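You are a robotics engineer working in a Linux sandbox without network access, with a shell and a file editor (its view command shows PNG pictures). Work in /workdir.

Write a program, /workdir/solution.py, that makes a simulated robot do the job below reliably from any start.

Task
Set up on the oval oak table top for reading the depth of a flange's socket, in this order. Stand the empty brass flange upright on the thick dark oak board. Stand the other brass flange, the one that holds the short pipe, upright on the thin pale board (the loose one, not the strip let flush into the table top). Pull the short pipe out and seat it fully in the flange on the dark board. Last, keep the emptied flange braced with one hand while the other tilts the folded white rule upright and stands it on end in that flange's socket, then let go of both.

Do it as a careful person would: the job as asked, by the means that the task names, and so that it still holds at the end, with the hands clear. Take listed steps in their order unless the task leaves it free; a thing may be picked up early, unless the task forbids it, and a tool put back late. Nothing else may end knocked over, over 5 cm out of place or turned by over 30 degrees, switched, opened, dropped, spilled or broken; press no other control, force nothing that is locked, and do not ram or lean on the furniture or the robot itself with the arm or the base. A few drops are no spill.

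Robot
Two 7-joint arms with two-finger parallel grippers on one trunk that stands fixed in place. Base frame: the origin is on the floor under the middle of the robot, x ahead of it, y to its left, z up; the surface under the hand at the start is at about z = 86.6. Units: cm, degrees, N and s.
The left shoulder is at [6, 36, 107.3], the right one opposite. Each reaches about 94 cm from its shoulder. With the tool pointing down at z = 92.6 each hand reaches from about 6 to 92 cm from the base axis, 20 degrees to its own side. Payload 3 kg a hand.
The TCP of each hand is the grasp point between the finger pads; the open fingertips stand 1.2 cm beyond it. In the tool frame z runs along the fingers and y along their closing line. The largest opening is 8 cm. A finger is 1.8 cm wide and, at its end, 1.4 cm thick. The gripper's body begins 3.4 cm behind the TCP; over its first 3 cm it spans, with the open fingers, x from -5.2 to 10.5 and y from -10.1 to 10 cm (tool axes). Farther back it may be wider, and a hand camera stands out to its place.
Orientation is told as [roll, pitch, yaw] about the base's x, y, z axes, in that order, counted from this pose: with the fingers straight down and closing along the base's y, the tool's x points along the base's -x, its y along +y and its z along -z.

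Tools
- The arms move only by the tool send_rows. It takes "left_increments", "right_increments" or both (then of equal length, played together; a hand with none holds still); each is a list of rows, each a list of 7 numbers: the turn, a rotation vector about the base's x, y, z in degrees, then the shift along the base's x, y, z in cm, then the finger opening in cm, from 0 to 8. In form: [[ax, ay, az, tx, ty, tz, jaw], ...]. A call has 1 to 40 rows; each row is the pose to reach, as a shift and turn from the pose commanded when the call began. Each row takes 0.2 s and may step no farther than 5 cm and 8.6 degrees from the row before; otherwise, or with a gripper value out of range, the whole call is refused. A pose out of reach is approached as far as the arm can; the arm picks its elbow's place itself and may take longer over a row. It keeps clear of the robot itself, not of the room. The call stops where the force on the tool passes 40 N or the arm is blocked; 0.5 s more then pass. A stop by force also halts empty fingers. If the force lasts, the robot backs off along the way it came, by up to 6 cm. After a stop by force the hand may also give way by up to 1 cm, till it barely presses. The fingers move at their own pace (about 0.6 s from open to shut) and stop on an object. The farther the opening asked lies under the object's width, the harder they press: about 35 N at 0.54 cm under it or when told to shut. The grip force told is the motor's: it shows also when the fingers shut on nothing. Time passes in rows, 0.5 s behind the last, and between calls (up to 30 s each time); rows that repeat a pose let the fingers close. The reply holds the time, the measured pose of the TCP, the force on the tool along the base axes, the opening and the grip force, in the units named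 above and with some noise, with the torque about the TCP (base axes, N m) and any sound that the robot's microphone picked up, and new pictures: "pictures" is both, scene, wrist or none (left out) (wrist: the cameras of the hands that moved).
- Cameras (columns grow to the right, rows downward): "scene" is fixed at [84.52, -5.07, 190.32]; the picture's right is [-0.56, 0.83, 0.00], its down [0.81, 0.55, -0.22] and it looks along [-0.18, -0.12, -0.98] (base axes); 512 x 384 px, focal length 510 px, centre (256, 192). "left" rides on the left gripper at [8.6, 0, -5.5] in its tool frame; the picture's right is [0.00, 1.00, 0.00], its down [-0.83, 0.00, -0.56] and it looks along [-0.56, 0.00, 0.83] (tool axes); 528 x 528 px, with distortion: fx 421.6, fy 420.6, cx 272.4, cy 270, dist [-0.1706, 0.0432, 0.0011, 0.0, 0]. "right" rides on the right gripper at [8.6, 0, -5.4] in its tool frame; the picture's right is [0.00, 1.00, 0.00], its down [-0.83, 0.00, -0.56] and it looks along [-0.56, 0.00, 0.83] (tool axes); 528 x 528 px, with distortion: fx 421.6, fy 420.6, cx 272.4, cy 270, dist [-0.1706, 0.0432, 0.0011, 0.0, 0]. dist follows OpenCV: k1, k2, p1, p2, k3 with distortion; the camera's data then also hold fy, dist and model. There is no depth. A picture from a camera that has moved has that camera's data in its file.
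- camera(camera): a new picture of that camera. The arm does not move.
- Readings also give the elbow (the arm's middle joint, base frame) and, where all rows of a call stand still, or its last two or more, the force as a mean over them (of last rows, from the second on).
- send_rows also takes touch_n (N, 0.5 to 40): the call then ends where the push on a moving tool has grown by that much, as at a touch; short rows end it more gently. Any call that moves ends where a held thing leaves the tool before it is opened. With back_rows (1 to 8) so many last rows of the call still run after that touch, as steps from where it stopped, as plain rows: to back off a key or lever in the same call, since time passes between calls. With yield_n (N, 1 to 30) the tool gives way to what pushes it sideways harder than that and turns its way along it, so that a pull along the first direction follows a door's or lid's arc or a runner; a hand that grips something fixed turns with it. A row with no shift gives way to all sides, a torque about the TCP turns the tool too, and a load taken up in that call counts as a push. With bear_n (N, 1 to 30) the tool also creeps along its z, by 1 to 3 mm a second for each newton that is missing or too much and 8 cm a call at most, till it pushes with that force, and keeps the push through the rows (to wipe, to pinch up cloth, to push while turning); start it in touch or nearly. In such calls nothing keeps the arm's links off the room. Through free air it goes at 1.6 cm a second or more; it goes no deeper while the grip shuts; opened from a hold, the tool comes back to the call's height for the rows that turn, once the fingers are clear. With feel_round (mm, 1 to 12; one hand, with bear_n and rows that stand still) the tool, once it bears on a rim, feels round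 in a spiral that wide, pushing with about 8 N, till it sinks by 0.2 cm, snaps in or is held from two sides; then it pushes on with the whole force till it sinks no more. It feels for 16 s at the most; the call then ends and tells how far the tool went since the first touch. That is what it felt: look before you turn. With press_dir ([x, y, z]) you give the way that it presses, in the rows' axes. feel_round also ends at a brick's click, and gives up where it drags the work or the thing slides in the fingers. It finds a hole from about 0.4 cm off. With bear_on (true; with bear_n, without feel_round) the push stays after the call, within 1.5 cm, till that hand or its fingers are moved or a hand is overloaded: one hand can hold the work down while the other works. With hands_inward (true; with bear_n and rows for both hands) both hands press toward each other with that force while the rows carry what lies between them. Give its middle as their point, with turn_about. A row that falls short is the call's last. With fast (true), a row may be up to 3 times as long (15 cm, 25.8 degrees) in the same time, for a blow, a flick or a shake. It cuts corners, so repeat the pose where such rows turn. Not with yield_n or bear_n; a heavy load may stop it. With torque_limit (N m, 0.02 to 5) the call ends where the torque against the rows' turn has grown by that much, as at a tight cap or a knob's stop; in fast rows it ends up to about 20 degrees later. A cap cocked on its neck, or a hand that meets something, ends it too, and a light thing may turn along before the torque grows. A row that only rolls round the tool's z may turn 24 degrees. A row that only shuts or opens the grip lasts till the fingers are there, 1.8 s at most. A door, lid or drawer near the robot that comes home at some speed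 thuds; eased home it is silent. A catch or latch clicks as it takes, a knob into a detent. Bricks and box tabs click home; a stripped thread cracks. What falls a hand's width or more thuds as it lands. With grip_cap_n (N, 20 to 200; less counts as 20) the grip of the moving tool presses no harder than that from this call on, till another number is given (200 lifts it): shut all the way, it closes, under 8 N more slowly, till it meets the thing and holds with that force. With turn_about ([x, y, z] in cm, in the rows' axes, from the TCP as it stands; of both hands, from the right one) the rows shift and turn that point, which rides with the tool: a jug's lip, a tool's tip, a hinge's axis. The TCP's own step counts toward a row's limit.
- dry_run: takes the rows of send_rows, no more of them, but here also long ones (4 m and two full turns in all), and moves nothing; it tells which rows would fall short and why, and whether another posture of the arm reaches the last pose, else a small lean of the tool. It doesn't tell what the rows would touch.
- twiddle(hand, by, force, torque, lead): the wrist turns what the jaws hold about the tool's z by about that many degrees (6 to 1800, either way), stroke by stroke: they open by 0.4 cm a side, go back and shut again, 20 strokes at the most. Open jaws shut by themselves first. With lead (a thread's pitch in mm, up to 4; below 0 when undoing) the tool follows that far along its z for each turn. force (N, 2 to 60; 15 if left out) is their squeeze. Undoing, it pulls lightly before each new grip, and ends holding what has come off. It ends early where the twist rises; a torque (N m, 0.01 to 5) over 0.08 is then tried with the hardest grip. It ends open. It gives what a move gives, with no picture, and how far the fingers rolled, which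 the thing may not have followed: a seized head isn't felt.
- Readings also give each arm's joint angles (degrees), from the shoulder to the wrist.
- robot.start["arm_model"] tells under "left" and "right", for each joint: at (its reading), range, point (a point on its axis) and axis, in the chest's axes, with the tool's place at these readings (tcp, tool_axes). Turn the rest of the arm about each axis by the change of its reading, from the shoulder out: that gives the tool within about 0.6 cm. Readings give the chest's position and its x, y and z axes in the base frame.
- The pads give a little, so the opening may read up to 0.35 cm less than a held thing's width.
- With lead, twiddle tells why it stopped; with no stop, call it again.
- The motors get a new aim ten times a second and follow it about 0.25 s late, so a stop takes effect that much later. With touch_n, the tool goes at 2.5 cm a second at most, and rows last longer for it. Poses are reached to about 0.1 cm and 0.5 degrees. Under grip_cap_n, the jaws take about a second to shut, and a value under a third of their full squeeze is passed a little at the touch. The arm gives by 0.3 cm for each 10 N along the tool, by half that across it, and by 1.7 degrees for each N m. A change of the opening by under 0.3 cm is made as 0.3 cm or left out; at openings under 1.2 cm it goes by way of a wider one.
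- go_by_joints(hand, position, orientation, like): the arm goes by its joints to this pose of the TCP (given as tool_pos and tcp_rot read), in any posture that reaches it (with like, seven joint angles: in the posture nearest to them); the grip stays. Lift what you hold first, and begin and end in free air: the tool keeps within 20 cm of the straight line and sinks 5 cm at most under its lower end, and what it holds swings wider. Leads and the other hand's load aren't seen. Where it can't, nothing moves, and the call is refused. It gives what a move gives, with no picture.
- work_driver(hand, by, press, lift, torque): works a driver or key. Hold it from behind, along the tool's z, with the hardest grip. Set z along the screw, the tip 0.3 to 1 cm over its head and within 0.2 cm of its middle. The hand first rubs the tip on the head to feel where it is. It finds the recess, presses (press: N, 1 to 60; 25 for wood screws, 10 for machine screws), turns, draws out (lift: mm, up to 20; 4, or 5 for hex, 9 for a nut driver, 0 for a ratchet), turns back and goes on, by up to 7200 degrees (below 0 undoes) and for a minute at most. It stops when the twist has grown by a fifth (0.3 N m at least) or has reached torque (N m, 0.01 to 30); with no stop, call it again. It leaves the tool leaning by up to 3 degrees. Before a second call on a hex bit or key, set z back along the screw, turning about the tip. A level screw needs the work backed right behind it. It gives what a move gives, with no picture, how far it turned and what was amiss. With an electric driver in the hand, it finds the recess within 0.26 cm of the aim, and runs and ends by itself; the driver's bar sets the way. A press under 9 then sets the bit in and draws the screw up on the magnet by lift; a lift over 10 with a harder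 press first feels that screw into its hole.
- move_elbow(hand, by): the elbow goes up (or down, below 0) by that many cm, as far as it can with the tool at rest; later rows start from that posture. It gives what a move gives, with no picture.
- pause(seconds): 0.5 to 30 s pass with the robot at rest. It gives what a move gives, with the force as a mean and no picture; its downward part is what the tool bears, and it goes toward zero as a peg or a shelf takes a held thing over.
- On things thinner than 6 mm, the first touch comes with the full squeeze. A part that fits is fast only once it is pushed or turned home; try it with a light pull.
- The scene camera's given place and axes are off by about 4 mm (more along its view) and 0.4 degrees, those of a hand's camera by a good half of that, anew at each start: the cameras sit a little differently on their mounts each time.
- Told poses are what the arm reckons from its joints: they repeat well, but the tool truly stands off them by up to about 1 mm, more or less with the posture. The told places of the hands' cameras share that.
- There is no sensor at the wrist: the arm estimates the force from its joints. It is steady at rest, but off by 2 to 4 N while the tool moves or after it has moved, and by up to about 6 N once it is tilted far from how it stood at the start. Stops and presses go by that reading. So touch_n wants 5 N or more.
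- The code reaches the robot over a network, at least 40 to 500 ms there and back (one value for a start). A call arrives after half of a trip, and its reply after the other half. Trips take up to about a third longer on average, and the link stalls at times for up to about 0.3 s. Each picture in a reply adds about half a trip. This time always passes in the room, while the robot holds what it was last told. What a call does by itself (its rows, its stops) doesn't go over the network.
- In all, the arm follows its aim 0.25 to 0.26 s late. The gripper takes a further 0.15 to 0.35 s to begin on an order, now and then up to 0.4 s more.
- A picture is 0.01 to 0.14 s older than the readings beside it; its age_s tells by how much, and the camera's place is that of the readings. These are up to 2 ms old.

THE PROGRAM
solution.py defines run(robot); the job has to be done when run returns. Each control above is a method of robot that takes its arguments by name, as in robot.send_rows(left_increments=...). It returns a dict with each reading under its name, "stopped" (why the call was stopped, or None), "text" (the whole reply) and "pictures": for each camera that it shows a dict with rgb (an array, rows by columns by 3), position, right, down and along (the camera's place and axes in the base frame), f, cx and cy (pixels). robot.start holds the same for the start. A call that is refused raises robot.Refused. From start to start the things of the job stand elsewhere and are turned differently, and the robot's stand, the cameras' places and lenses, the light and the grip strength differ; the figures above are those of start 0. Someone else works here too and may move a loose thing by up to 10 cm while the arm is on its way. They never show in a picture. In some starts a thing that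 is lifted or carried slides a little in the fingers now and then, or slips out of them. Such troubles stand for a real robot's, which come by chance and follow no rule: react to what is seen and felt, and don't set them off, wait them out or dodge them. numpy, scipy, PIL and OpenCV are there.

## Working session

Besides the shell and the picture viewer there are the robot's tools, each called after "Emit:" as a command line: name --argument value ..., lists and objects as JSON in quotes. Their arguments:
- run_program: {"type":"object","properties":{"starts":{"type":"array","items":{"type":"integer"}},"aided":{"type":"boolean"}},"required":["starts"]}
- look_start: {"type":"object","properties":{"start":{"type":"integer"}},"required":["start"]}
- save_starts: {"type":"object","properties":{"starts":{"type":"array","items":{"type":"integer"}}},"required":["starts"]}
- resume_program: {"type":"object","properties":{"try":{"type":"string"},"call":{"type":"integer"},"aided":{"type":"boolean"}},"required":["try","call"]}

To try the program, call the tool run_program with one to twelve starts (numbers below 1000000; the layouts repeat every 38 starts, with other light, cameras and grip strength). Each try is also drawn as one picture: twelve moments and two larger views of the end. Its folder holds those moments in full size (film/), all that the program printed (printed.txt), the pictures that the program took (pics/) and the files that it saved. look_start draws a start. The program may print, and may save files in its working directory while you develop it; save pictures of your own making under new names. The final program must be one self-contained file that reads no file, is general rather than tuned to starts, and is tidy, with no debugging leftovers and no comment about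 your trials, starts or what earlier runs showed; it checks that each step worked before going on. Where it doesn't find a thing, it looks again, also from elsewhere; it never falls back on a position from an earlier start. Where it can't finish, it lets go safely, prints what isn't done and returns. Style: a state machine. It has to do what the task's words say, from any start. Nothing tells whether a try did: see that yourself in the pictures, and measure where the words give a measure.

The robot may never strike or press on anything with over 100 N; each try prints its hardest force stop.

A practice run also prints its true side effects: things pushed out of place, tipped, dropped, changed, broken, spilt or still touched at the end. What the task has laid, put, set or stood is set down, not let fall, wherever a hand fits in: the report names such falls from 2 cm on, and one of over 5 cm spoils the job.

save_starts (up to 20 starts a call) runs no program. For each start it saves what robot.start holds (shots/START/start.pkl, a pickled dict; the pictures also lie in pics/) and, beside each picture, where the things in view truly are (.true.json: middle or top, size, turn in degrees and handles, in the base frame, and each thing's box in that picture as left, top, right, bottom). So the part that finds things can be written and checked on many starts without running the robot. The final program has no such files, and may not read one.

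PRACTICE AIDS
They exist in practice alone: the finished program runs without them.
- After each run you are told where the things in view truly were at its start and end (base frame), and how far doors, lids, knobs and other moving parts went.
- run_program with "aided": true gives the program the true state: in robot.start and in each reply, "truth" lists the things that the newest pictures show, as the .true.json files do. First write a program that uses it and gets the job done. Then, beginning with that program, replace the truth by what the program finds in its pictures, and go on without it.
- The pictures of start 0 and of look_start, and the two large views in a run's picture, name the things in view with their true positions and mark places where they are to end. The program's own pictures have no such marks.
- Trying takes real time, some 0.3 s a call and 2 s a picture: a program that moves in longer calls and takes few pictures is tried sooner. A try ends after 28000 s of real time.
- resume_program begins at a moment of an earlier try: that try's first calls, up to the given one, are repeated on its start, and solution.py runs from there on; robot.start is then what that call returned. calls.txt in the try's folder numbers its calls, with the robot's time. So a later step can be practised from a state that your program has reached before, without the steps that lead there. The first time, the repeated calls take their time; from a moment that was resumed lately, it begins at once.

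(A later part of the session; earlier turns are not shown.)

```bash
cd /workdir && cat build.sh && wc -l dev/p*.py && ls && ls runs 2>/dev/null | tail -20
```

```text
#!/bin/bash
cd /workdir/dev; cat p1_geo.py p2_arm.py p3_plan.py p4_vision.py p4b_eyes.py p5_body.py p6_job.py > ../final.py
if [ "$1" = dev ]; then (cat ../final.py; sed "s/@INJECT@/[$2]/; s/@OPTIONS@/$3/" tail_dev.py) > ../solution.py; else cp ../final.py ../solution.py; fi
python3 -c "import ast;ast.parse(open('/workdir/solution.py').read())"; wc -l ../final.py
  249 dev/p1_geo.py
  132 dev/p2_arm.py
  314 dev/p3_plan.py
  203 dev/p4_vision.py
  526 dev/p4b_eyes.py
   94 dev/p5_body.py
  444 dev/p6_job.py
 1962 total
build.sh
dev
final.py
montage.py
pics
runs
shots
solution.py
start0
truth.py
view
033_start411
033_start412
033_start413
033_start414
033_start415
033_start416
033_start417
033_start418
033_start419
033_start420
034_start414
035_start414
036_start421
036_start422
036_start423
036_start424
036_start425
036_start426
036_start427
036_start428
```

```bash
cd /workdir && cat dev/p1_geo.py dev/p2_arm.py dev/p3_plan.py
```

```text
"""Set up two brass flanges, a short pipe and a folded rule for reading a socket's depth.

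A state machine drives the job. Things are found by fitting their edges in the pictures,
and every move is planned on a model of the arms before it is sent. Units: cm, degrees, N.
"""
import itertools
import math
from dataclasses import dataclass

import cv2
import numpy as np

# ---------------------------------------------------------------- the things of the job

SPARE, HOLDER, PIPE, RULE = "empty flange", "pipe flange", "short pipe", "folded rule"
DARK, PALE = "dark board", "pale board"
FLANGES, BOARDS = (SPARE, HOLDER), (DARK, PALE)

TABLE_Z, BENCH_Z = 90.4, 86.6      # the oak top, and the covered bench on which it lies
PLATE_RADIUS, PLATE_HEIGHT = 5.95, 0.95
HUB_RADIUS, BORE_RADIUS, FLANGE_HEIGHT, SOCKET_DEPTH = 3.3, 2.55, 6.5, 5.62
PIPE_RADIUS, PIPE_BORE, PIPE_LENGTH = 2.4, 2.1, 11.7

# Half sizes. A thing's frame lies at its middle, with z up when it stands as the job wants it.
HALF = {
    SPARE: np.array([PLATE_RADIUS, PLATE_RADIUS, FLANGE_HEIGHT / 2]),
    HOLDER: np.array([PLATE_RADIUS, PLATE_RADIUS, FLANGE_HEIGHT / 2]),
    PIPE: np.array([PIPE_RADIUS, PIPE_RADIUS, PIPE_LENGTH / 2]),
    RULE: np.array([1.7, 0.85, 11.75]),
    DARK: np.array([10.0, 7.0, 1.9]),
    PALE: np.array([8.0, 5.0, 0.6]),
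}

# Round things as stacked cylinders: (radius, foot, top).
FLANGE_STACK = [(PLATE_RADIUS, -FLANGE_HEIGHT / 2, PLATE_HEIGHT - FLANGE_HEIGHT / 2),
                (HUB_RADIUS, -FLANGE_HEIGHT / 2, FLANGE_HEIGHT / 2)]
STACKS = {SPARE: FLANGE_STACK, HOLDER: FLANGE_STACK,
          PIPE: [(PIPE_RADIUS, -PIPE_LENGTH / 2, PIPE_LENGTH / 2)]}

# The steps in their order: what goes on or into what.
STEPS = [(SPARE, DARK), (HOLDER, PALE), (PIPE, SPARE), (RULE, HOLDER)]


# ---------------------------------------------------------------- geometry
# Poses are 4 x 4 matrices; all helpers also take stacks of them.

X, Y, Z = np.eye(3)
FINGERS_DOWN = np.diag([-1.0, 1.0, -1.0])


def dot(a, b):
    return np.einsum("...i,...i->...", a, b)


def length(v):
    return np.sqrt(dot(v, v))


def unit(v):
    return v / np.maximum(length(v), 1e-9)[..., None]


def rotation(vector):
    """Matrix of a rotation vector in degrees."""
    v = np.radians(np.asarray(vector, float))
    angle = length(v)[..., None, None]
    k = np.cross(np.eye(3), unit(v)[..., None, :])
    return np.eye(3) + np.sin(angle) * k + (1 - np.cos(angle)) * (k @ k)


def turn(axis, degrees):
    return rotation(np.asarray(degrees, float)[..., None] * axis)


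def rotation_vector(R):
    v = np.stack([R[..., 2, 1] - R[..., 1, 2], R[..., 0, 2] - R[..., 2, 0],
                  R[..., 1, 0] - R[..., 0, 1]], -1)
    angle = np.arctan2(length(v), np.trace(R, axis1=-2, axis2=-1) - 1)
    return unit(v) * np.degrees(angle)[..., None]


def pose(R=np.eye(3), p=np.zeros(3)):
    R, p = np.asarray(R, float), np.asarray(p, float)
    T = np.zeros(np.broadcast_shapes(R.shape[:-2], p.shape[:-1]) + (4, 4))
    T[..., :3, :3], T[..., :3, 3], T[..., 3, 3] = R, p, 1
    return T


def axes(T):
    return T[..., :3, :3]


def place(T):
    return T[..., :3, 3]


def inverse(T):
    R = axes(T).swapaxes(-1, -2)
    return pose(R, -np.einsum("...ij,...j->...i", R, place(T)))


def apply(T, points):
    return points @ axes(T).swapaxes(-1, -2) + place(T)[..., None, :]


def shifted(T, by):
    return pose(axes(T), place(T) + by)


def difference(A, B):
    """Rotation vector and shift that lead from pose A to pose B, in base axes."""
    return rotation_vector(axes(B) @ axes(A).swapaxes(-1, -2)), place(B) - place(A)


def tilt_of(T):
    return np.degrees(np.arccos(np.clip(T[..., 2, 2], -1, 1)))


def turn_between(a, b):
    """The shortest turn from one direction to another."""
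    normal = np.cross(a, b)
    return turn(unit(normal + 1e-7 * X), np.degrees(np.arctan2(length(normal), dot(a, b))))


def upright(T):
    return turn_between(T[:3, 2], Z) @ axes(T)


def leg(A, B, step, angle_step, eased=False):
    """Poses from A (left out) to B on a straight way, along a new axis before the matrices."""
    spin, shift = difference(A, B)
    steps = max(length(shift).max() / step, length(spin).max() / angle_step)
    count = max(1, math.ceil(steps * (1.3 if eased else 1)))
    u = np.arange(1, count + 1) / count
    if eased:
        u = u - 0.3 * np.sin(2 * np.pi * u) / (2 * np.pi)
    u = u[:, None]
    return pose(rotation(u * spin[..., None, :]) @ axes(A)[..., None, :, :],
                place(A)[..., None, :] + u * shift[..., None, :])


def legs(keys, step=3.0, angle_step=12.0):
    """A path through key poses, and for each of its poses the number of its leg."""
    parts = [leg(a, b, step, angle_step) for a, b in zip(keys, keys[1:])]
    numbers = np.concatenate([np.full(part.shape[-3], i) for i, part in enumerate(parts)])
    return np.concatenate(parts, -3), numbers


def tool_axes(heading, tilt, camera_up):
    """Fingers leaning by tilt from straight down toward heading, closing level."""
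    return (turn(Z, heading) @ turn(Y, -np.asarray(tilt, float)) @ FINGERS_DOWN
            @ turn(Z, 180.0 * np.asarray(camera_up)))


def from_told(position, angles):
    roll, pitch, yaw = angles
    return pose(turn(Z, yaw) @ turn(Y, pitch) @ turn(X, roll) @ FINGERS_DOWN, position)


def to_told(T):
    R = axes(T) @ FINGERS_DOWN
    angles = [math.atan2(R[2, 1], R[2, 2]), math.asin(np.clip(-R[2, 0], -1, 1)),
              math.atan2(R[1, 0], R[0, 0])]
    return place(T).tolist(), np.degrees(angles).tolist()


def ring(radius, z, count):
    a = np.arange(count) * 2 * np.pi / count
    return np.stack([radius * np.cos(a), radius * np.sin(a), np.full(count, z)], -1)


def grid(*values):
    return np.array(list(itertools.product(*values)), float)


def distance_to(name, T, points):
    """Signed distance from points to a thing that stands at T."""
    local = (points - place(T)) @ axes(T)
    if name not in STACKS:
        d = np.abs(local) - HALF[name]
        return length(np.maximum(d, 0)) + np.minimum(d.max(-1), 0)
    radial = np.hypot(local[..., 0], local[..., 1])
    best = np.inf
    for radius, foot, top in STACKS[name]:
        dr, dz = radial - radius, np.abs(local[..., 2] - (foot + top) / 2) - (top - foot) / 2
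        d = np.hypot(np.maximum(dr, 0), np.maximum(dz, 0)) + np.minimum(np.maximum(dr, dz), 0)
        best = np.minimum(best, d)
    return best


def skin(name):
    """Points over a thing's surface, in its own frame."""
    half = HALF[name]
    if name not in STACKS:
        return grid(*[np.linspace(-h, h, max(2, round(h * 0.8))) for h in half])
    points = [np.array([[0, 0, -half[2]], [0, 0, half[2]]])]
    for radius, foot, top in STACKS[name]:
        for z in np.linspace(foot, top, max(2, round((top - foot) / 3))):
            points.append(ring(radius, z, round(radius * 2.7)))
    return np.concatenate(points)


SKIN = {name: skin(name) for name in HALF}


def likest(name, T, like):
    """The same pose of a thing, with its frame as near to another as the thing's symmetry allows."""
    if name in STACKS:
        flip = -1 if name == PIPE and T[:3, 2] @ like[:3, 2] < 0 else 1
        return pose(turn_between(like[:3, 2], flip * T[:3, 2]) @ axes(like), place(T))
    frames = axes(T) * np.array([(1, 1, 1), (1, -1, -1), (-1, 1, -1), (-1, -1, 1)])[:, None]
    return pose(frames[np.argmax((frames * axes(like)).sum((1, 2)))], place(T))


def displacement(name, A, B):
    """How far any part of a thing moves between two poses."""
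    return length(apply(likest(name, B, A), SKIN[name]) - apply(A, SKIN[name])).max()


def seat(name, base, base_pose):
    """Pose of a thing that stands on a board or on the floor of a flange's socket."""
    level = HALF[base][2] - (SOCKET_DEPTH if base in STACKS else 0)
    return base_pose @ pose(p=(level + HALF[name][2]) * Z)


def foot_of(name, T):
    """Middle of a thing's lower end."""
    return place(T) - HALF[name][2] * T[:3, 2] * np.sign(T[2, 2])


def floor_under(name, T):
    """Height of what bears a thing: the table top, or the bench if it has fallen over the edge."""
    return BENCH_Z if apply(T, SKIN[name])[:, 2].min() < (TABLE_Z + BENCH_Z) / 2 else TABLE_Z


def in_socket(name, T, flange_pose):
    """Whether a thing's lower end lies inside a flange's socket."""
    x, y, z = apply(inverse(flange_pose), foot_of(name, T)[None])[0]
    return math.hypot(x, y) < BORE_RADIUS and abs(z) < FLANGE_HEIGHT / 2 and abs(T[2, 2]) > 0.7


def stands_on(name, T, base, base_pose):
    """Whether a thing stands upright, well on a board or right down in a flange's socket."""
    foot = apply(inverse(seat(name, base, base_pose)), foot_of(name, T)[None])[0]
    x, y, z = np.abs(foot + HALF[name][2] * Z)
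    if base in FLANGES:
        lean = min(tilt_of(T), 180 - tilt_of(T))
        return math.hypot(x, y) < 1.5 and z < (1.5 if name == RULE else 0.5) and lean < 8
    return x < HALF[base][0] - 4.5 and y < HALF[base][1] - 3.2 and z < 0.5 and tilt_of(T) < 3


# ---------------------------------------------------------------- model of an arm

# The right hand as balls (x, y, z, radius) in its tool frame; the left one is its mirror image.
HAND_BALLS = np.array(
    [(0, y, z, 1.85) for y in np.linspace(-8.4, 8.4, 9) for z in (-5.25, -7.4, -9.5)]
    + [(x, y, -3.9, 0.5) for x in (-0.95, 0.95) for y in (-9, -1.5, 0, 1.5, 9)]
    + [(-4, y, z, 1.6) for y in (-0.6, 0.6) for z in (-5.6, -7)]
    + [(4.5, 0, -8.7, 0.9), (6.5, 0, -7.9, 0.9), (9.4, 0, -6.5, 2.05)]
    + [(-1.2, -6.5, -13, 2.5), (1.2, -6.5, -13, 2.5), (0, 7.5, -11.5, 1.6)]
    + [(0, 0, -13.6, 5.0), (0, 0, -17.5, 4.7), (0, 0, -21.5, 4.8), (0, 0, -25, 5.0)])
# A finger as balls (x, y beyond the pad's face, z, radius).
FINGER_BALLS = np.array([(-0.3, 0.7, 0.55, 0.75), (0.3, 0.7, 0.55, 0.75),
                         (0, 1.2, -1.2, 1.0), (0, 1.7, -2.8, 1.15)])
# The forearm as balls (back from the wrist, to the side of its bracket, radius).
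FOREARM_BALLS = np.array([(0, -0.5, 5.5), (0, 4, 5.4), (0, 8, 5.4), (7, 9, 4.0), (13, 8, 3.8),
                          (19, 4.5, 5.5), (25, 0, 6.0), (31, 0, 6.2)])
FINGERS, BULK = slice(2 * len(FINGER_BALLS)), slice(2 * len(FINGER_BALLS), None)
LEVER = 20.0          # weighs a turn against a shift in the inverse kinematics
STRAIGHT_ELBOW = 30.0
ARM_LENGTH, WRIST_BACK, WRIST_ASIDE = 71.9, 20.7, 8.8


class Arm:
    """Kinematics and bulk of one arm, for whole stacks of postures at once."""

    def __init__(self, side, start):
        model = start["arm_model"][side]
        chest = np.array(start["chest position"])
        self.side = side
        self.mirror = 1.0 if side == "right" else -1.0
        self.at = np.array(model["at"])
        self.low, self.high = np.array(model["range"]).T
        self.low[3] = STRAIGHT_ELBOW
        self.points = np.array(model["point"]) + chest
        self.axes = unit(np.array(model["axis"]))
        self.crosses = np.cross(np.eye(3), self.axes[:, None, :])
        u, _, v = np.linalg.svd(np.array(model["tool_axes"]).T)
        self.tool = pose(u @ v, np.array(model["tcp"]) + chest)
        self.shoulder = self.points[0]

    def chain(self, q):
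        """Tool poses, and a point and the direction of each joint's axis."""
        angle = np.radians(q - self.at)[..., None, None]
        turns = (np.eye(3) + np.sin(angle) * self.crosses
                 + (1 - np.cos(angle)) * (self.crosses @ self.crosses))
        R, t = np.broadcast_to(np.eye(3), q.shape[:-1] + (3, 3)), 0.0
        points, directions = [], []
        for j in range(7):
            points.append(R @ self.points[j] + t)
            directions.append(R @ self.axes[j])
            R = R @ turns[..., j, :, :]
            t = points[-1] - R @ self.points[j]
        return pose(R, t) @ self.tool, np.stack(points, -2), np.stack(directions, -2)

    def nudge(self, q, goal):
        """One least-motion step toward a tool pose, as the arm's own control makes it."""
        tool, points, directions = self.chain(q)
        spin, shift = difference(tool, goal)
        error = np.concatenate([shift, LEVER * np.radians(spin)], -1)
        J = np.concatenate([np.cross(directions, place(tool)[..., None, :] - points),
                            LEVER * directions], -1)
        step = J @ np.linalg.solve(J.swapaxes(-1, -2) @ J + np.eye(6), error[..., None])
        step = np.degrees(step[..., 0])
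        step *= np.minimum(1, 25 / np.maximum(np.abs(step).max(-1, keepdims=True), 1e-9))
        return q + step, length(error)

    def solve(self, goals):
        """Different postures that reach the goals, and for each the index of its goal."""
        seeds = np.array([(-0.4 * swivel, 25, swivel, 85, roll, 40, 0)
                          for swivel in (-50, 0, 50) for roll in (-110, 0, 110)], float)
        index = np.repeat(np.arange(len(goals)), len(seeds))
        q = np.tile(seeds, (len(goals), 1))
        q[:, 0] += self.mirror * self.heading_to(place(goals[index]))
        for _ in range(30):
            q, error = self.nudge(q, goals[index])
            q[:, :6] = np.clip(q[:, :6], self.low[:6] + 3, self.high[:6] - 3)
        q[:, 6] = (q[:, 6] - self.low[6]) % 360 + self.low[6]
        good = (error < 0.05) & np.isfinite(self.strain(q))
        q, index = q[good], index[good]
        _, first = np.unique(np.c_[index, np.round(q[:, [2, 4]] / 25)], axis=0, return_index=True)
        return q[first], index[first]

    def track(self, q, path):
        """Postures along tool paths, and the worst strain on each (infinite if it falls short)."""
        postures, worst = [], self.strain(q)
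        for k in range(path.shape[-3]):
            before = q
            for _ in range(2):
                q, error = self.nudge(q, path[..., k, :, :])
            lost = (error > 1.2) | (np.abs(q - before).max(-1) > 28)
            worst = np.where(lost, np.inf, np.maximum(worst, self.strain(q)))
            postures.append(q)
        return np.stack(postures, -2), worst

    def strain(self, q):
        """Cost of a posture: high near a joint's limit or with the elbow swung far round."""
        margin = np.minimum(q - self.low, self.high - q)
        cost = 6 * (np.clip(1 - margin / 22, 0, 1) ** 2).sum(-1) + 0.6 * (q[..., 2] / 60) ** 2
        return np.where(margin.min(-1) < 2, np.inf, cost)

    def stretch(self, tool):
        """A quick cost for tool poses near the end of the arm's reach; infinite beyond it."""
        d = self.shoulder - place(tool) + WRIST_BACK * tool[..., :3, 2]
        along = np.einsum("...i,...i->...", d, tool[..., :3, 2])
        across = np.sqrt(np.maximum(length(d) ** 2 - along ** 2, 0)) - WRIST_ASIDE
        spare = ARM_LENGTH - np.hypot(along, across)
        return np.where(spare < 0.05, np.inf, 3 * np.clip(1 - spare / 2.5, 0, 1) ** 2)

    def heading_to(self, point):
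        d = point - self.shoulder
        return np.degrees(np.arctan2(d[..., 1], d[..., 0]))

    def hand_balls(self, jaw):
        """Fingers first, then the rest of the hand, in the tool frame."""
< truncated lines 366-386 >
... 11.0       # the hand comes and goes along its fingers, over this distance
PERCH_Z = 116.0       # height from which the arm changes its posture
HEADROOM = 2.6        # a carried thing passes this far over others, in case it slides
TIGHTEST = 0.45       # least gap between the robot and a thing that it does not grasp
ARM_GAP = 1.5         # least gap between the two arms
BLOCK = 8000          # points that are checked at a time
UPSIDE_DOWN = pose(turn(Y, 180.0))


class Trouble(Exception):
    """A step did not go as planned."""


class Room:
    """What a moving arm has to keep clear of: the table, the things and the other arm.

    The other arm may be elsewhere at first, and come to its place during a carry.
    """

    def __init__(self, things, other_arm, other_at_first=None):
        self.things = list(things)
        self.other_arm, self.other_at_first = other_arm, other_at_first or other_arm

    def without(self, *names):
        things = [thing for thing in self.things if thing[0] not in names]
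        return Room(things, self.other_arm, self.other_at_first)

    def at_first(self):
        return Room(self.things, self.other_at_first)

    def gap_along(self, early, centres, radii=0.0, arm_gap=ARM_GAP):
        """Smallest gap on each path, which passes so many poses before the other arm comes."""
        return np.minimum(self.at_first().gap(centres[:, :early], radii, arm_gap).min(-1),
                          self.gap(centres[:, early - 1:], radii, arm_gap).min(-1))

    def gap(self, centres, radii=0.0, arm_gap=ARM_GAP, floor=TABLE_Z):
        """Smallest gap of each set of balls; gaps over a few centimetres are not exact."""
        points = centres.reshape(-1, 3)
        radii = np.broadcast_to(radii, centres.shape[:-1]).ravel()
        gaps = [self.gaps(points[i:i + BLOCK], radii[i:i + BLOCK], arm_gap, floor)
                for i in range(0, len(points) + 1, BLOCK)]
        return np.concatenate(gaps).reshape(centres.shape[:-1]).min(-1)

    def gaps(self, points, radii, arm_gap, floor):
        under = points[:, 2] - radii
        gaps = under - floor
        for name, T in self.things:
            near = under < apply(T, SKIN[name])[:, 2].max() + 4
            gaps[near] = np.minimum(gaps[near], distance_to(name, T, points[near]) - radii[near])
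        others, sizes = self.other_arm
        reach = radii[:, None] + 9
        near = ((points > others.min(0) - reach) & (points < others.max(0) + reach)).all(-1)
        squares = dot(points[near], points[near])[:, None] + dot(others, others) - 2 * points[near] @ others.T
        apart = (np.sqrt(np.maximum(squares, 0)) - sizes).min(1) - radii[near]
        gaps[near] = np.minimum(gaps[near], apart - arm_gap + TIGHTEST)
        return gaps


def crowding(gap):
    """Cost of passing something with this gap."""
    return np.where(gap < TIGHTEST, np.inf, 1.2 * np.clip(2.5 - gap, 0, None) ** 2)


@dataclass
class Grips:
    """Ways to hold one thing: the tool's pose in the thing's frame, with a cost for each."""
    tool: np.ndarray
    cost: np.ndarray
    width: float
    jaw: float

    @classmethod
    def of(cls, table, cost, width, jaw):
        """From rows of heading, tilt, camera up, height, and set-back from the thing's axis."""
        heading, tilt, camera_up, height, back = table.T
        p = height[:, None] * Z - back[:, None] * (turn(Z, heading) @ X)
        return cls(pose(tool_axes(heading, tilt, camera_up), p), cost, width, jaw)


HEADINGS = np.arange(-180, 180, 15)


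def flange_grips(with_pipe):
    """By the hub; a pipe in it leaves room only for a hand that comes from the side."""
    top = FLANGE_HEIGHT / 2
    if with_pipe:
        table = grid(HEADINGS, (58, 64, 70), (1,), (top - 1.3, top - 1.9), (0.55,))
        cost = np.abs(table[:, 1] - 64) / 10 + (table[:, 3] - top + 1.9)
    else:
        shapes = [(0, 2.5, 0), (15, 2.4, 0.05), (30, 2.2, 0.15), (42, 1.9, 0.3), (54, 1.9, 0.45),
                  (66, 1.9, 0.55)]
        table = np.array([(heading, tilt, up, top - depth, back) for heading in HEADINGS
                          for tilt, depth, back in shapes for up in (0, 1)])
        cost = table[:, 1] / 30 + 0.7 * table[:, 2]
    return Grips.of(table, cost, 2 * HUB_RADIUS, 8.0)


def brace_grips():
    """By the hub with a nearly level hand, which leaves the space over the socket free."""
    table = grid(HEADINGS, (76, 81, 86), (1,), (FLANGE_HEIGHT / 2 - 1.3,), (0.65,))
    return Grips.of(table, np.abs(table[:, 1] - 82) / 8, 2 * HUB_RADIUS, 8.0)


def pipe_grips():
    """By the upper end, or by the side nearer to the middle."""
    shapes = [(0, 2.6, 0), (15, 2.5, 0.05), (28, 2.3, 0.15), (40, 2.0, 0.25), (52, 2.0, 0.4),
              (64, 3.6, 0.5), (76, 3.8, 0.3), (90, 3.8, 0.2)]
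    table = np.array([(heading, tilt, up, PIPE_LENGTH / 2 - depth, back) for heading in HEADINGS
                      for tilt, depth, back in shapes for up in (0, 1)])
    return Grips.of(table, table[:, 1] / 25 + 1.5 * table[:, 2], 2 * PIPE_RADIUS, 7.5)


def rule_grips(flat):
    """Across the rule, a little above its middle; across its width only if it lies flat."""
    headings, backs = ((90, 270), (0.7, 0.95, 1.25)) if flat else ((0, 180), (0.3, 0.7))
    table = grid(headings, (66, 76, 88), (0, 1), (1.0, 3.0, 5.0, 7.0), backs)
    cost = (table[:, 1] - 66) / 25 + 0.5 * table[:, 2] + 0.06 * table[:, 3] ** 2 + table[:, 4]
    cost += 5 * (table[:, 4] > 1)
    width = 2 * HALF[RULE][0 if flat else 1]
    return Grips.of(table, cost, width, width + 2.4)


def touches(name, T):
    """Fingertips just over a flange's plate, over the lying rule, or astride the lying pipe."""
    if name in FLANGES:
        headings, tilts, top, back, jaw = HEADINGS, (33, 40, 47, 54), PLATE_HEIGHT - FLANGE_HEIGHT / 2, 5.3, 0.0
    elif name == RULE:
        headings, tilts, top, back, jaw = HEADINGS, (0, 18, 33, 47), HALF[RULE][:2] @ np.abs(T[2, :2]), 0.0, 0.0
    else:
        along = math.degrees(math.atan2(T[1, 2], T[0, 2]))
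        headings, tilts, top, back, jaw = (along, along + 180), (0, 12, 24, 36, 48), 2.0, 0.0, 2.6
    table = grid(headings, tilts, (0, 1), (top + 2.0,), (back,))
    grips = Grips.of(table, table[:, 1] / 30, 0.0, jaw)
    grips.tool = pose(axes(T).T) @ grips.tool
    return grips


@dataclass
class Reach:
    """One way to take hold of a thing."""
    thing: np.ndarray     # its pose, with z toward the end that is to be on top
    grip: np.ndarray
    posture: np.ndarray   # at the grip
    perch: np.ndarray     # the posture to come down from
    cost: float


def way_out(tool):
    """Key poses from a grip back along the fingers and up to the perch."""
    back = tool @ pose(p=-BACK_OFF * Z)
    rise = np.maximum(PERCH_Z - place(back)[..., 2], 1.0)
    return [tool, back, shifted(back, rise[..., None] * Z)]


def find_reaches(arm, room, name, T, grips):
    """All ways in which the arm gets to a grip on a thing, the cheapest first."""
    tools = T @ grips.tool
    hand = arm.hand_balls(grips.jaw)
    centres, radii = apply(tools, hand[:, :3]), hand[:, 3]
    others, floor = room.without(name), floor_under(name, T)
    own = (distance_to(name, T, centres) - radii)[:, BULK].min(-1)
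    tips = others.gap(centres[:, FINGERS], radii[FINGERS], floor=floor)
    aside = (np.degrees(np.arctan2(tools[:, 1, 2], tools[:, 0, 2]))
             - arm.heading_to(place(T)) + 180) % 360 - 180
    backward = (np.abs(aside) > 125) & (tools[:, 2, 2] > -0.8)
    usable = np.flatnonzero((own > 0.15) & (tips > 0.15) & ~backward)
    if not len(usable):
        return []
    q, index = arm.solve(tools[usable])
    index = usable[index]
    if not len(q):
        return []
    path, _ = legs(way_out(tools[index]))
    postures, strain = arm.track(q, path)
    centres, radii = arm.balls(np.concatenate([q[:, None], postures], 1), grips.jaw)
    cost = grips.cost[index] + strain + crowding(others.gap(centres[..., BULK, :], radii[BULK]).min(-1))
    cost[others.gap(centres[..., FINGERS, :], radii[FINGERS], floor=floor).min(-1) < 0.15] = np.inf
    return [Reach(T, grips.tool[index[i]], q[i], postures[i, -1], cost[i])
            for i in np.argsort(cost) if np.isfinite(cost[i])]


def find_routes(room, name, T, goal, rise, lift, yaws, inland):
    """Ways for a thing alone from T to a standing place: lift, three legs across, and down.

    It is turned upright on the middle leg. `lift` frees it from where it is, and `rise` is the
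    height over the goal from which it goes down. Returns key poses and a cost for each route.
    """
    lying = tilt_of(T) > 45
    heights = (0.0, 2.5, 5.0, 8.0, 12.0)
    steps = (-16, -8, 0, 8, 16) if lying else (-10, 0, 10)
    yaw, dx, dy, extra = grid(yaws if lying else (0,), steps, steps, heights).T
    start = place(T) + lift
    hover = goal + rise * Z
    bow = np.stack([dx, dy, 0 * dx], -1)

    def keys_of(yaw, bow, extra):
        low = (start[2] if lying else max(start[2], hover[2])) + extra
        high = np.maximum(low, hover[2] + (extra / 2 if lying else 0))
        points = [start + 0 * bow, (2 * start + hover) / 3 + bow, (start + 2 * hover) / 3 + bow,
                  hover + 0 * bow]
        keys = [T + 0 * pose(p=bow), shifted(T, lift + 0 * bow)]
        for k, point in enumerate(points):
            point[:, 2] = low if k < 2 else high
            keys.append(pose(turn(Z, yaw * k / 3) @ (axes(T) if k < 2 else upright(T)), point))
        return keys + [pose(axes(keys[-1]), goal)]

    keys = keys_of(yaw, bow, extra)
    path, numbers = legs(keys[2:-1], 4.0, 20.0)
    gap = room.gap_along(sum(numbers == 0), apply(path, SKIN[name]), arm_gap=0.0)
    travel = sum(length(place(b) - place(a)) for a, b in zip(keys, keys[1:]))
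    astray = length((place(keys[3]) + place(keys[4]))[:, :2] / 2 - inland[:2])
    cost = 0.05 * travel + 0.2 * extra + (0.05 * astray if lying else 0) + 1.5 * np.clip(2.4 - gap, 0, None) ** 2
    cost[gap < 1.2] = np.inf
    best = [i for value in np.unique(yaw)
            for i in np.argsort(np.where(yaw == value, cost, np.inf))[:3] if yaw[i] == value]
    best = np.array([i for i in best if np.isfinite(cost[i])], int)
    yaw = yaw[best]
    if not lying:
        best, yaw = np.repeat(best, len(yaws)), np.tile(yaws, len(best))
    return np.stack(keys_of(yaw, bow[best], extra[best]), 1), cost[best] + np.abs(yaw) / 150


def find_pulls(room, name, T, shoulder, ground):
    """Free ways over the table that bring a thing nearer and clear of its neighbours.

    `ground` are places known to lie well on the table. Returns key poses and a cost for each way.
    """
    heading, distance = grid(HEADINGS, (4,) if name in FLANGES else (4, 8, 13, 20)).T
    ends = shifted(T, distance[:, None] * (turn(Z, heading) @ X))
    path = np.concatenate([T + 0 * ends[:, None], leg(T, ends, 1.0, 1.0)], 1)
    gap = np.min([distance_to(*thing, apply(path, SKIN[name])) for thing in room.things], axis=(0, -1))
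    far = length((place(path) - shoulder)[..., :2])
    astray = length((place(path)[..., None, :] - ground)[..., :2]).min(-1)
    awkward = 0.5 * np.maximum(far - 66, 0) + np.maximum(5 - gap, 0) + 1.5 * np.maximum(astray - 3.5, 0)
    gain = awkward[:, 0] - awkward[:, -1] - 0.1 * distance
    good = (gain > 0.3) & (gap.min(1) > np.minimum(gap[:, 0] - 0.15, 1.2))
    return path[good][:, [0, -1]], -2 * gain[good]


@dataclass
class Carry:
    """A reach together with the route on which the thing is then carried."""
    reach: Reach
    keys: np.ndarray      # the thing's key poses, from where it is to where it is to stand
    cost: float


def find_carry(arm, room, reaches, routes, jaw):
    """The cheapest pair of a reach and a route that the arm can follow and withdraw from."""
    keys, route_cost = routes
    if not len(reaches) or not len(keys):
        return None
    grips = np.array([reach.grip for reach in reaches])
    r, k = grid(range(len(reaches)), range(len(keys))).astype(int).T
    last = keys[k, -1] @ grips[r]
    aside = (np.degrees(np.arctan2(last[:, 1, 2], last[:, 0, 2]))
             - arm.heading_to(place(last)) + 180) % 360 - 180
    hand = arm.hand_balls(jaw)[BULK]
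    prior = (np.array([reach.cost for reach in reaches])[r] + route_cost[k]
             + (aside / 90) ** 2 * (1 + last[:, 2, 2]) + arm.stretch(keys[k, -2] @ grips[r]))
    prior[room.gap(apply(last, hand[:, :3]), hand[:, 3]) < TIGHTEST] = np.inf
    order = [i for i in np.argsort(prior)[:9000] if np.isfinite(prior[i])]
    best = None
    for first in range(0, len(order), 300):
        chunk = np.array(order[first:first + 300])
        if best and best.cost < prior[chunk[0]] + 1.0 + first / 600:
            break
        things, held = keys[k[chunk]], grips[r[chunk]]
        carried, numbers = legs(list(things.swapaxes(0, 1)))
        leaving, _ = legs(way_out(things[:, -1] @ held)[:2])
        path = np.concatenate([carried @ held[:, None], leaving], 1)
        postures, strain = arm.track(np.array([reaches[i].posture for i in r[chunk]]), path)
        cost = prior[chunk] + strain
        good = np.flatnonzero(np.isfinite(cost))
        if not len(good):
            continue
        centres, radii = arm.balls(postures[good], jaw)
        cost = cost[good] + crowding(room.gap_along(sum(numbers <= 2), centres[..., BULK, :], radii[BULK]))
        i = np.argmin(cost)
        if np.isfinite(cost[i]) and (best is None or cost[i] < best.cost):
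            best = Carry(reaches[r[chunk[good[i]]]], things[good[i]], cost[i])
    return best


def find_way(arm, room, start, goal, jaw):
    """Postures that lead through free air to a goal, if need be with the arm drawn up or aside."""
    swing, raising, bend = grid((0, -12, -30, 12), (0, -8, -18, -32), (0, 12, -12, 28)).T
    detours = np.zeros((len(swing), 7))
    detours[:, 0], detours[:, 1], detours[:, 3] = swing, raising, bend
    ways = np.stack([start + 0 * detours, start + detours, goal + detours, goal + 0 * detours], 1)
    q = np.concatenate([np.linspace(ways[:, k], ways[:, k + 1], count, axis=1)
                        for k, count in enumerate((7, 26, 7))], 1)
    gaps = room.gap(*arm.balls(q, jaw))
    wanted = min(3.0, gaps[0, 0] - 0.2, gaps[0, -1] - 0.2)
    clear = (gaps.min(1) >= wanted) & np.isfinite(arm.strain(ways[:, 1:3])).all(1)
    clear[0] = gaps[0].min() >= wanted
    if not clear.any():
        raise Trouble(f"no clear way for the {arm.side} arm")
    return ways[np.argmin(np.where(clear, length(detours), np.inf)), 1:]


def find_seat(room, name, base, base_pose):
    """Where a thing is to stand: in the middle of its base, or beside that to clear its neighbours."""
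    middle = seat(name, base, base_pose)
    if base in FLANGES:
        return place(middle)
    offsets = grid(np.linspace(-2.4, 2.4, 25), np.linspace(-1.0, 1.0, 9), (0,))
    places = apply(middle, offsets)
    gap = room.without(base).gap(places[:, None] + SKIN[name])
    return places[np.argmin(length(offsets * [1, 2, 0]) + 12 * np.clip(0.8 - gap, 0, None))]
```

```bash
cd /workdir && sed -n 112,132p dev/p2_arm.py; sed -n 1,8p dev/p3_plan.py; cat dev/p5_body.py; sed -n 1,230p dev/p6_job.py
```

```text
        d = point - self.shoulder
        return np.degrees(np.arctan2(d[..., 1], d[..., 0]))

    def hand_balls(self, jaw):
        """Fingers first, then the rest of the hand, in the tool frame."""
        finger = FINGER_BALLS + [0, jaw / 2, 0, 0]
        return np.concatenate([finger, finger * [1, -1, 1, 1], HAND_BALLS * [1, self.mirror, 1, 1]])

    def balls(self, q, jaw):
        """Centres and radii of the balls that fill the whole arm."""
        tool, points, directions = self.chain(q)
        hand = self.hand_balls(jaw)
        upper, elbow, wrist = points[..., 2:3, :], points[..., 3:4, :], points[..., 4:5, :]
        back, aside, radii = FOREARM_BALLS.T
        forearm = wrist + self.mirror * (aside[:, None] * directions[..., 5:6, :]
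                                         - back[:, None] * directions[..., 4:5, :])
        hinge = 4.5 * directions[..., 3:4, :]
        rest = [elbow + hinge, elbow - hinge, upper, (2 * upper + self.shoulder) / 3,
                (upper + 2 * self.shoulder) / 3]
        return (np.concatenate([apply(tool, hand[:, :3]), forearm] + rest, -2),
                np.concatenate([hand[:, 3], radii, np.full(len(rest), 7.0)]))


# ---------------------------------------------------------------- planning

BACK_OFF = 11.0       # the hand comes and goes along its fingers, over this distance
PERCH_Z = 116.0       # height from which the arm changes its posture
HEADROOM = 2.6        # a carried thing passes this far over others, in case it slides
TIGHTEST = 0.45       # least gap between the robot and a thing that it does not grasp


# ---------------------------------------------------------------- moving the arms

SIDES = ("left", "right")


def other_side(side):
    return SIDES[1 - SIDES.index(side)]


class Body:
    """The robot's latest readings, and its moves in terms of poses."""

    def __init__(self, robot):
        self.robot = robot
        self.reading = robot.start
        self.arms = {side: Arm(side, robot.start) for side in SIDES}
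        self.jaw = dict.fromkeys(SIDES, 8.0)

    def tool(self, side):
        return from_told(self.reading[f"{side}_tool_pos"], self.reading[f"{side}_tcp_rot"])

    def posture(self, side):
        return np.array(self.reading[f"{side}_joint angles"], float)

    def width(self, side):
        return self.reading[f"{side}_width"]

    def balls(self, side):
        return self.arms[side].balls(self.posture(side), self.width(side))

    def holds(self, side, width=None):
        """Whether the fingers press on something, of this width if one is given."""
        fits = self.width(side) > 0.5 if width is None else abs(self.width(side) - width) < 0.45
        return fits and self.reading[f"{side}_grasp_force"] > 8

    def call(self, control, **arguments):
        """Use a control of the robot; returns why it stopped early, if it did."""
        try:
            self.reading = getattr(self.robot, control)(**arguments)
        except self.robot.Refused as refusal:
            raise Trouble(f"{control} was refused: {refusal}") from refusal
        return self.reading["stopped"]

    def follow(self, side, keys, step=3.0, angle_step=7.0, **options):
        """Move the tool straight through key poses; returns why it stopped early, if it did."""
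        keys = [self.tool(side)] + list(keys)
        path = np.concatenate([leg(a, b, step, angle_step, eased=True) for a, b in zip(keys, keys[1:])])
        while len(path):
            spin, shift = difference(self.tool(side), path[:40])
            count = min([len(spin), *np.flatnonzero(length(spin) > 150)])
            rows = np.c_[spin, shift, np.full(len(spin), self.jaw[side])][:count]
            stopped = self.call("send_rows", **{f"{side}_increments": rows.tolist()}, **options)
            if stopped:
                return stopped
            path = path[count:]
        return None

    def go(self, side, keys, **options):
        """Like follow, for moves that have to arrive."""
        stopped = self.follow(side, keys, **options)
        if stopped:
            raise Trouble(f"the {side} hand {stopped}")
        spin, shift = difference(self.tool(side), keys[-1])
        if length(shift) > 0.8 or length(spin) > 3:
            raise Trouble(f"the {side} hand fell short by {length(shift):.1f} cm")

    def stand_still(self, sides, rows, **options):
        increments = {f"{side}_increments": [[0.0] * 6 + [self.jaw[side]]] * rows for side in sides}
        return self.call("send_rows", **increments, **options)

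    def set_jaw(self, side, jaw):
        self.jaw[side] = jaw
        self.stand_still([side], 2)

    def swing(self, side, goal):
        """Go to a posture by the joints, in pieces that stay close to the straight joint path."""
        start = self.posture(side)
        span = np.abs(goal - start) / [35, 35, 50, 45, 80, 60, 130]
        pieces = math.ceil(span.max() - 0.02)
        for k in range(1, pieces + 1):
            q = start + (goal - start) * k / pieces
            position, orientation = to_told(self.arms[side].chain(q)[0])
            stopped = self.call("go_by_joints", hand=side, position=position,
                                orientation=orientation, like=q.tolist())
            if stopped:
                raise Trouble(f"the {side} arm {stopped}")

    def views(self, sides):
        """New pictures from the scene camera and from these hands."""
        self.stand_still(sides, 1, pictures="both")
        balls = [np.concatenate(part) for part in zip(*map(self.balls, SIDES))]
        return [View(camera, picture, balls) for camera, picture in self.reading["pictures"].items()]


# ---------------------------------------------------------------- the job

TRIES_PER_STEP = 9
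TRIES_TO_SEAT = 4
EASY = 9.5            # a plan that costs less than this is good enough
LAST_LOOK = 4.5       # this far before a grip the hand checks once more that the way in is free
MOVED = 1.2           # a thing that is this far from where it was calls for a new plan

# From where the hands overlook the table: place, heading and tilt of the fingers.
# They wait at the first pair, and use the others to look for what is missing.
LOOKOUTS = [{"left": ((56, 25, 124), -58, 14), "right": ((57, -31, 130), 12, -6)},
            {"left": ((70, 24, 126), -85, 6), "right": ((68, -48, 126), 42, -6)},
            {"left": ((48, 30, 128), -30, 8), "right": ((62, -16, 127), -20, -4)}]


class Job:
    """The state machine. Each state is a method that returns the name of the next state."""

    def __init__(self, robot):
        self.body = Body(robot)
        self.eyes = Eyes()
        self.lookouts = [{side: self.posture_for(side, *spot[side]) for side in SIDES} for spot in LOOKOUTS]
        self.tries = dict.fromkeys(STEPS, 0)
        self.inland = None        # places well inside the table's edge
        self.name = self.base = self.grips = self.plan = self.brace_plan = None
        self.hand = "right"       # the hand that does the step
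        self.braced = False       # whether the other hand has taken hold of the flange
        self.planned = {}         # where things were when the plan was made
        self.load = {}            # what the hand carries: poses in the tool frame
        self.trail = []           # poses that the carried thing has passed
        self.setbacks = 0         # since the thing was picked up

    def run(self):
        state = "survey"
        while state != "end":
            try:
                state = getattr(self, state)()
            except Trouble as trouble:
                print(f"{state}: {trouble}")
                self.setbacks += 1
                state = "report" if self.setbacks > 9 else "recover"

    # ---- seeing

    @property
    def world(self):
        return self.eyes.belief.things

    def look(self, *sides, everywhere=False):
        """Look with the scene camera and these hands, and with a hand that carries something."""
        hand = self.hand if self.load or self.hand in sides else sides[0]
        views, tool = self.body.views({hand, *sides}), self.body.tool(hand)
        if self.load:
            self.check_grip()
        self.eyes.look(views, hand, tool, self.load_poses(), everywhere)
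        self.load = {name: inverse(tool) @ self.world[name] for name in self.load}

    def sees(self, *names):
        return set(names) <= set(self.world) - self.eyes.unsettled

    def changes(self):
        """Things that are lost or no longer where the plan has them."""
        return [name for name, T in self.planned.items() if name not in self.load
                and (name not in self.world or displacement(name, T, self.world[name]) > MOVED)]

    def open_steps(self):
        return [(name, base) for name, base in STEPS
                if not (self.sees(name, base) and stands_on(name, self.world[name], base, self.world[base]))]

    # ---- planning

    def posture_for(self, side, position, heading, tilt):
        arm = self.body.arms[side]
        q, _ = arm.solve(pose(tool_axes(heading, tilt, 0), position)[None])
        return q[np.argmin(arm.strain(q))]

    def room(self, side, *postures):
        """What one arm has to avoid, with the other one where it is or in these postures."""
        other = other_side(side)
        if not postures:
            return Room(self.world.items(), self.body.balls(other))
        centres, radii = self.body.arms[other].balls(np.array(postures), 8.0)
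        return Room(self.world.items(), (np.concatenate(centres), np.tile(radii, len(postures))))

    def riders(self):
        """What stands in the thing of this step and goes along with it."""
        return [name for name in (PIPE, RULE) if self.name in FLANGES and name in self.world
                and in_socket(name, self.world[name], self.world[self.name])]

    def goal(self):
        room = self.room(self.hand).without(self.name, *self.riders())
        return find_seat(room, self.name, self.base, self.world[self.base])

    def routes(self, room, T, lift, goal):
        yaws = np.arange(-270, 271, 30.0) if tilt_of(T) > 45 else np.arange(-75, 76, 15.0)
        rise = HEADROOM + SOCKET_DEPTH * (self.base in FLANGES)
        return find_routes(room, self.name, T, goal, rise, lift, yaws, self.inland.mean(0))

    def plan_carry(self, room):
        """The best way to take the step's thing and bring it to its place, or None."""
        T, arm = self.world[self.name], self.body.arms[self.hand]
        first, rest = room.without(*self.riders()).at_first(), room.without(self.name, *self.riders())
        socketed = self.name not in FLANGES and any(in_socket(self.name, T, self.world[f]) for f in FLANGES)
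        plans, over_top = [], TABLE_Z - floor_under(self.name, T) + HEADROOM
        for end in [T] if self.name in FLANGES else [end for end in (T, T @ UPSIDE_DOWN) if end[2, 2] > -0.5]:
            lift = (SOCKET_DEPTH + HEADROOM) * end[:3, 2] if socketed else over_top * Z
            reaches = find_reaches(arm, first, self.name, end, self.grips)
            plan = find_carry(arm, rest, reaches, self.routes(rest, end, lift, self.goal()), self.grips.width)
            if plan:
                plan.cost += 6 * (self.name == RULE and end[:3, 2] @ self.eyes.zero_end() > 0.5)
                plans.append(plan)
        return min(plans, key=lambda plan: plan.cost, default=None)

    def plan_braces(self, *gone):
        """Ways for the other hand to hold the flange, from different sides, the best first."""
        side = other_side(self.hand)
        arm, room = self.body.arms[side], self.room(side, self.lookouts[0][self.hand]).without(*gone)
        reaches = find_reaches(arm, room, self.base, self.world[self.base], brace_grips())
        headings = np.array([unit((reach.thing @ reach.grip)[:3, 2] * [1, 1, 0]) for reach in reaches])
        chosen = []
        for i in np.argsort([reach.cost - 2 * arm.mirror * way[1] for reach, way in zip(reaches, headings)]):
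            if all(headings[i] @ headings[k] < 0.9 for k in chosen):
                chosen.append(i)
        return [reaches[i] for i in chosen[:4]]

    def plan_step(self):
        """The best carry, the brace that goes with it, and whether the rule is fetched before bracing."""
        waiting = self.room(self.hand, self.lookouts[0][other_side(self.hand)])
        if self.name != RULE:
            return self.plan_carry(waiting), None, False
        best, lowest = (None, None, False), np.inf
        for rank, pair in enumerate(itertools.zip_longest(self.plan_braces(), self.plan_braces(RULE))):
            for brace, fetch in zip(pair, (False, True)):
                if brace is None or lowest < EASY + 3 * rank:
                    continue
                room = self.room(self.hand, brace.posture, *[brace.perch] * fetch)
                plan = self.plan_carry(Room(room.things, room.other_arm, fetch and waiting.other_arm))
                if plan and plan.cost + 2 * fetch < lowest:
                    best, lowest = (plan, brace, fetch), plan.cost + 2 * fetch
        return best

    def plan_pull(self):
        """A touch on the step's thing, and a way along which to draw it to a handier place, or None."""
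        T, arm = self.world[self.name], self.body.arms[self.hand]
        room = self.room(self.hand, self.lookouts[0][other_side(self.hand)]).without(*self.riders())
        between_boards = np.linspace(*[place(self.world[name]) for name in BOARDS], len(self.inland))
        ground = np.concatenate(np.linspace(between_boards, self.inland, 6))
        pulls = find_pulls(room.without(self.name), self.name, T, self.body.arms["right"].shoulder, ground)
        reaches = find_reaches(arm, room, self.name, T, self.grips)
        return find_carry(arm, room.without(self.name), reaches, pulls, self.grips.jaw)

    def plan_from_here(self, goal):
        """A new route for what the hand already carries, or None."""
        T, arm = self.load_poses()[self.name], self.body.arms[self.hand]
        rest, posture = self.room(self.hand).without(*self.load), self.body.posture(self.hand)
        reach = Reach(T, inverse(self.load[self.name]), posture, posture, 0.0)
        return find_carry(arm, rest, [reach], self.routes(rest, T, 0.1 * Z, goal), self.grips.width)

    def way_to_table(self):
        """Key poses that stand the load on a free part of the table."""
        gaps = np.min([distance_to(name, T, self.inland) for name, T in self.world.items()], 0)
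        for i in np.argsort(-gaps):
            plan = gaps[i] > 4 and self.plan_from_here(self.inland[i] + HALF[self.name][2] * Z)
            if plan:
                return list(plan.keys[1:])
        raise Trouble(f"no place found for the {self.name}")

    def way_back(self):
        """Key poses that take the load back along the way it came."""
        here = place(self.load_poses()[self.name])
        passed = 2 + np.argmin([length(place(key) - here) for key in self.trail[1:]])
        return self.trail[:passed][::-1]

    # ---- moving

    @property
    def fetching(self):
        return self.name == RULE and not self.braced

    def travel(self, side, goal):
        start = self.body.posture(side)
        if np.abs(goal - start).max() > 8:
            for posture in find_way(self.body.arms[side], self.room(side), start, goal, 8.0):
                self.body.swing(side, posture)

    def come_near(self, side, reach, jaw):
        """Bring the open hand to where it sees the thing along its fingers."""
        self.travel(side, reach.perch)
        self.body.jaw[side] = jaw
        self.body.go(side, [way_out(reach.thing @ reach.grip)[1]])
        self.look(side)

    def reach_in(self, side, name, reach):
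        """Bring the fingers to a thing, and make sure that it is still there."""
        def aim():
            if name in self.changes():
                raise Trouble(f"the {name} is not where it was")
            self.world[name] = likest(name, self.world[name], reach.thing)
            return self.world[name] @ reach.grip

        self.body.go(side, [way_out(aim())[1], aim() @ pose(p=-LAST_LOOK * Z)], step=0.6, touch_n=12)
        self.look(side)
        self.body.go(side, [aim()], step=0.6, touch_n=12)
        self.look(side)
        if length(place(aim()) - place(self.body.tool(side))) > 0.25:
            self.body.go(side, [aim()], step=0.4, touch_n=12)

    def take_hold(self, side, names, reach, width):
        """Close the fingers on the first of these things; the others stand in it."""
        self.reach_in(side, names[0], reach)
        self.body.set_jaw(side, 0.0)
        if not self.body.holds(side, width):
            raise Trouble(f"the {side} fingers closed to {self.body.width(side):.1f} cm")
        self.eyes.took_hold([name for name in names if name in self.world], self.body.tool(side))

    def let_go(self, side, jaw):
        self.body.set_jaw(side, jaw)
        self.body.follow(side, [way_out(self.body.tool(side))[1]], step=1.5)

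    def rise(self, side):
        tool = self.body.tool(side)
        if place(tool)[2] < PERCH_Z - 1:
            self.body.follow(side, [shifted(tool, (PERCH_Z - place(tool)[2]) * Z)])

    def load_poses(self):
        tool = self.body.tool(self.hand)
        return {name: tool @ T for name, T in self.load.items()}
```

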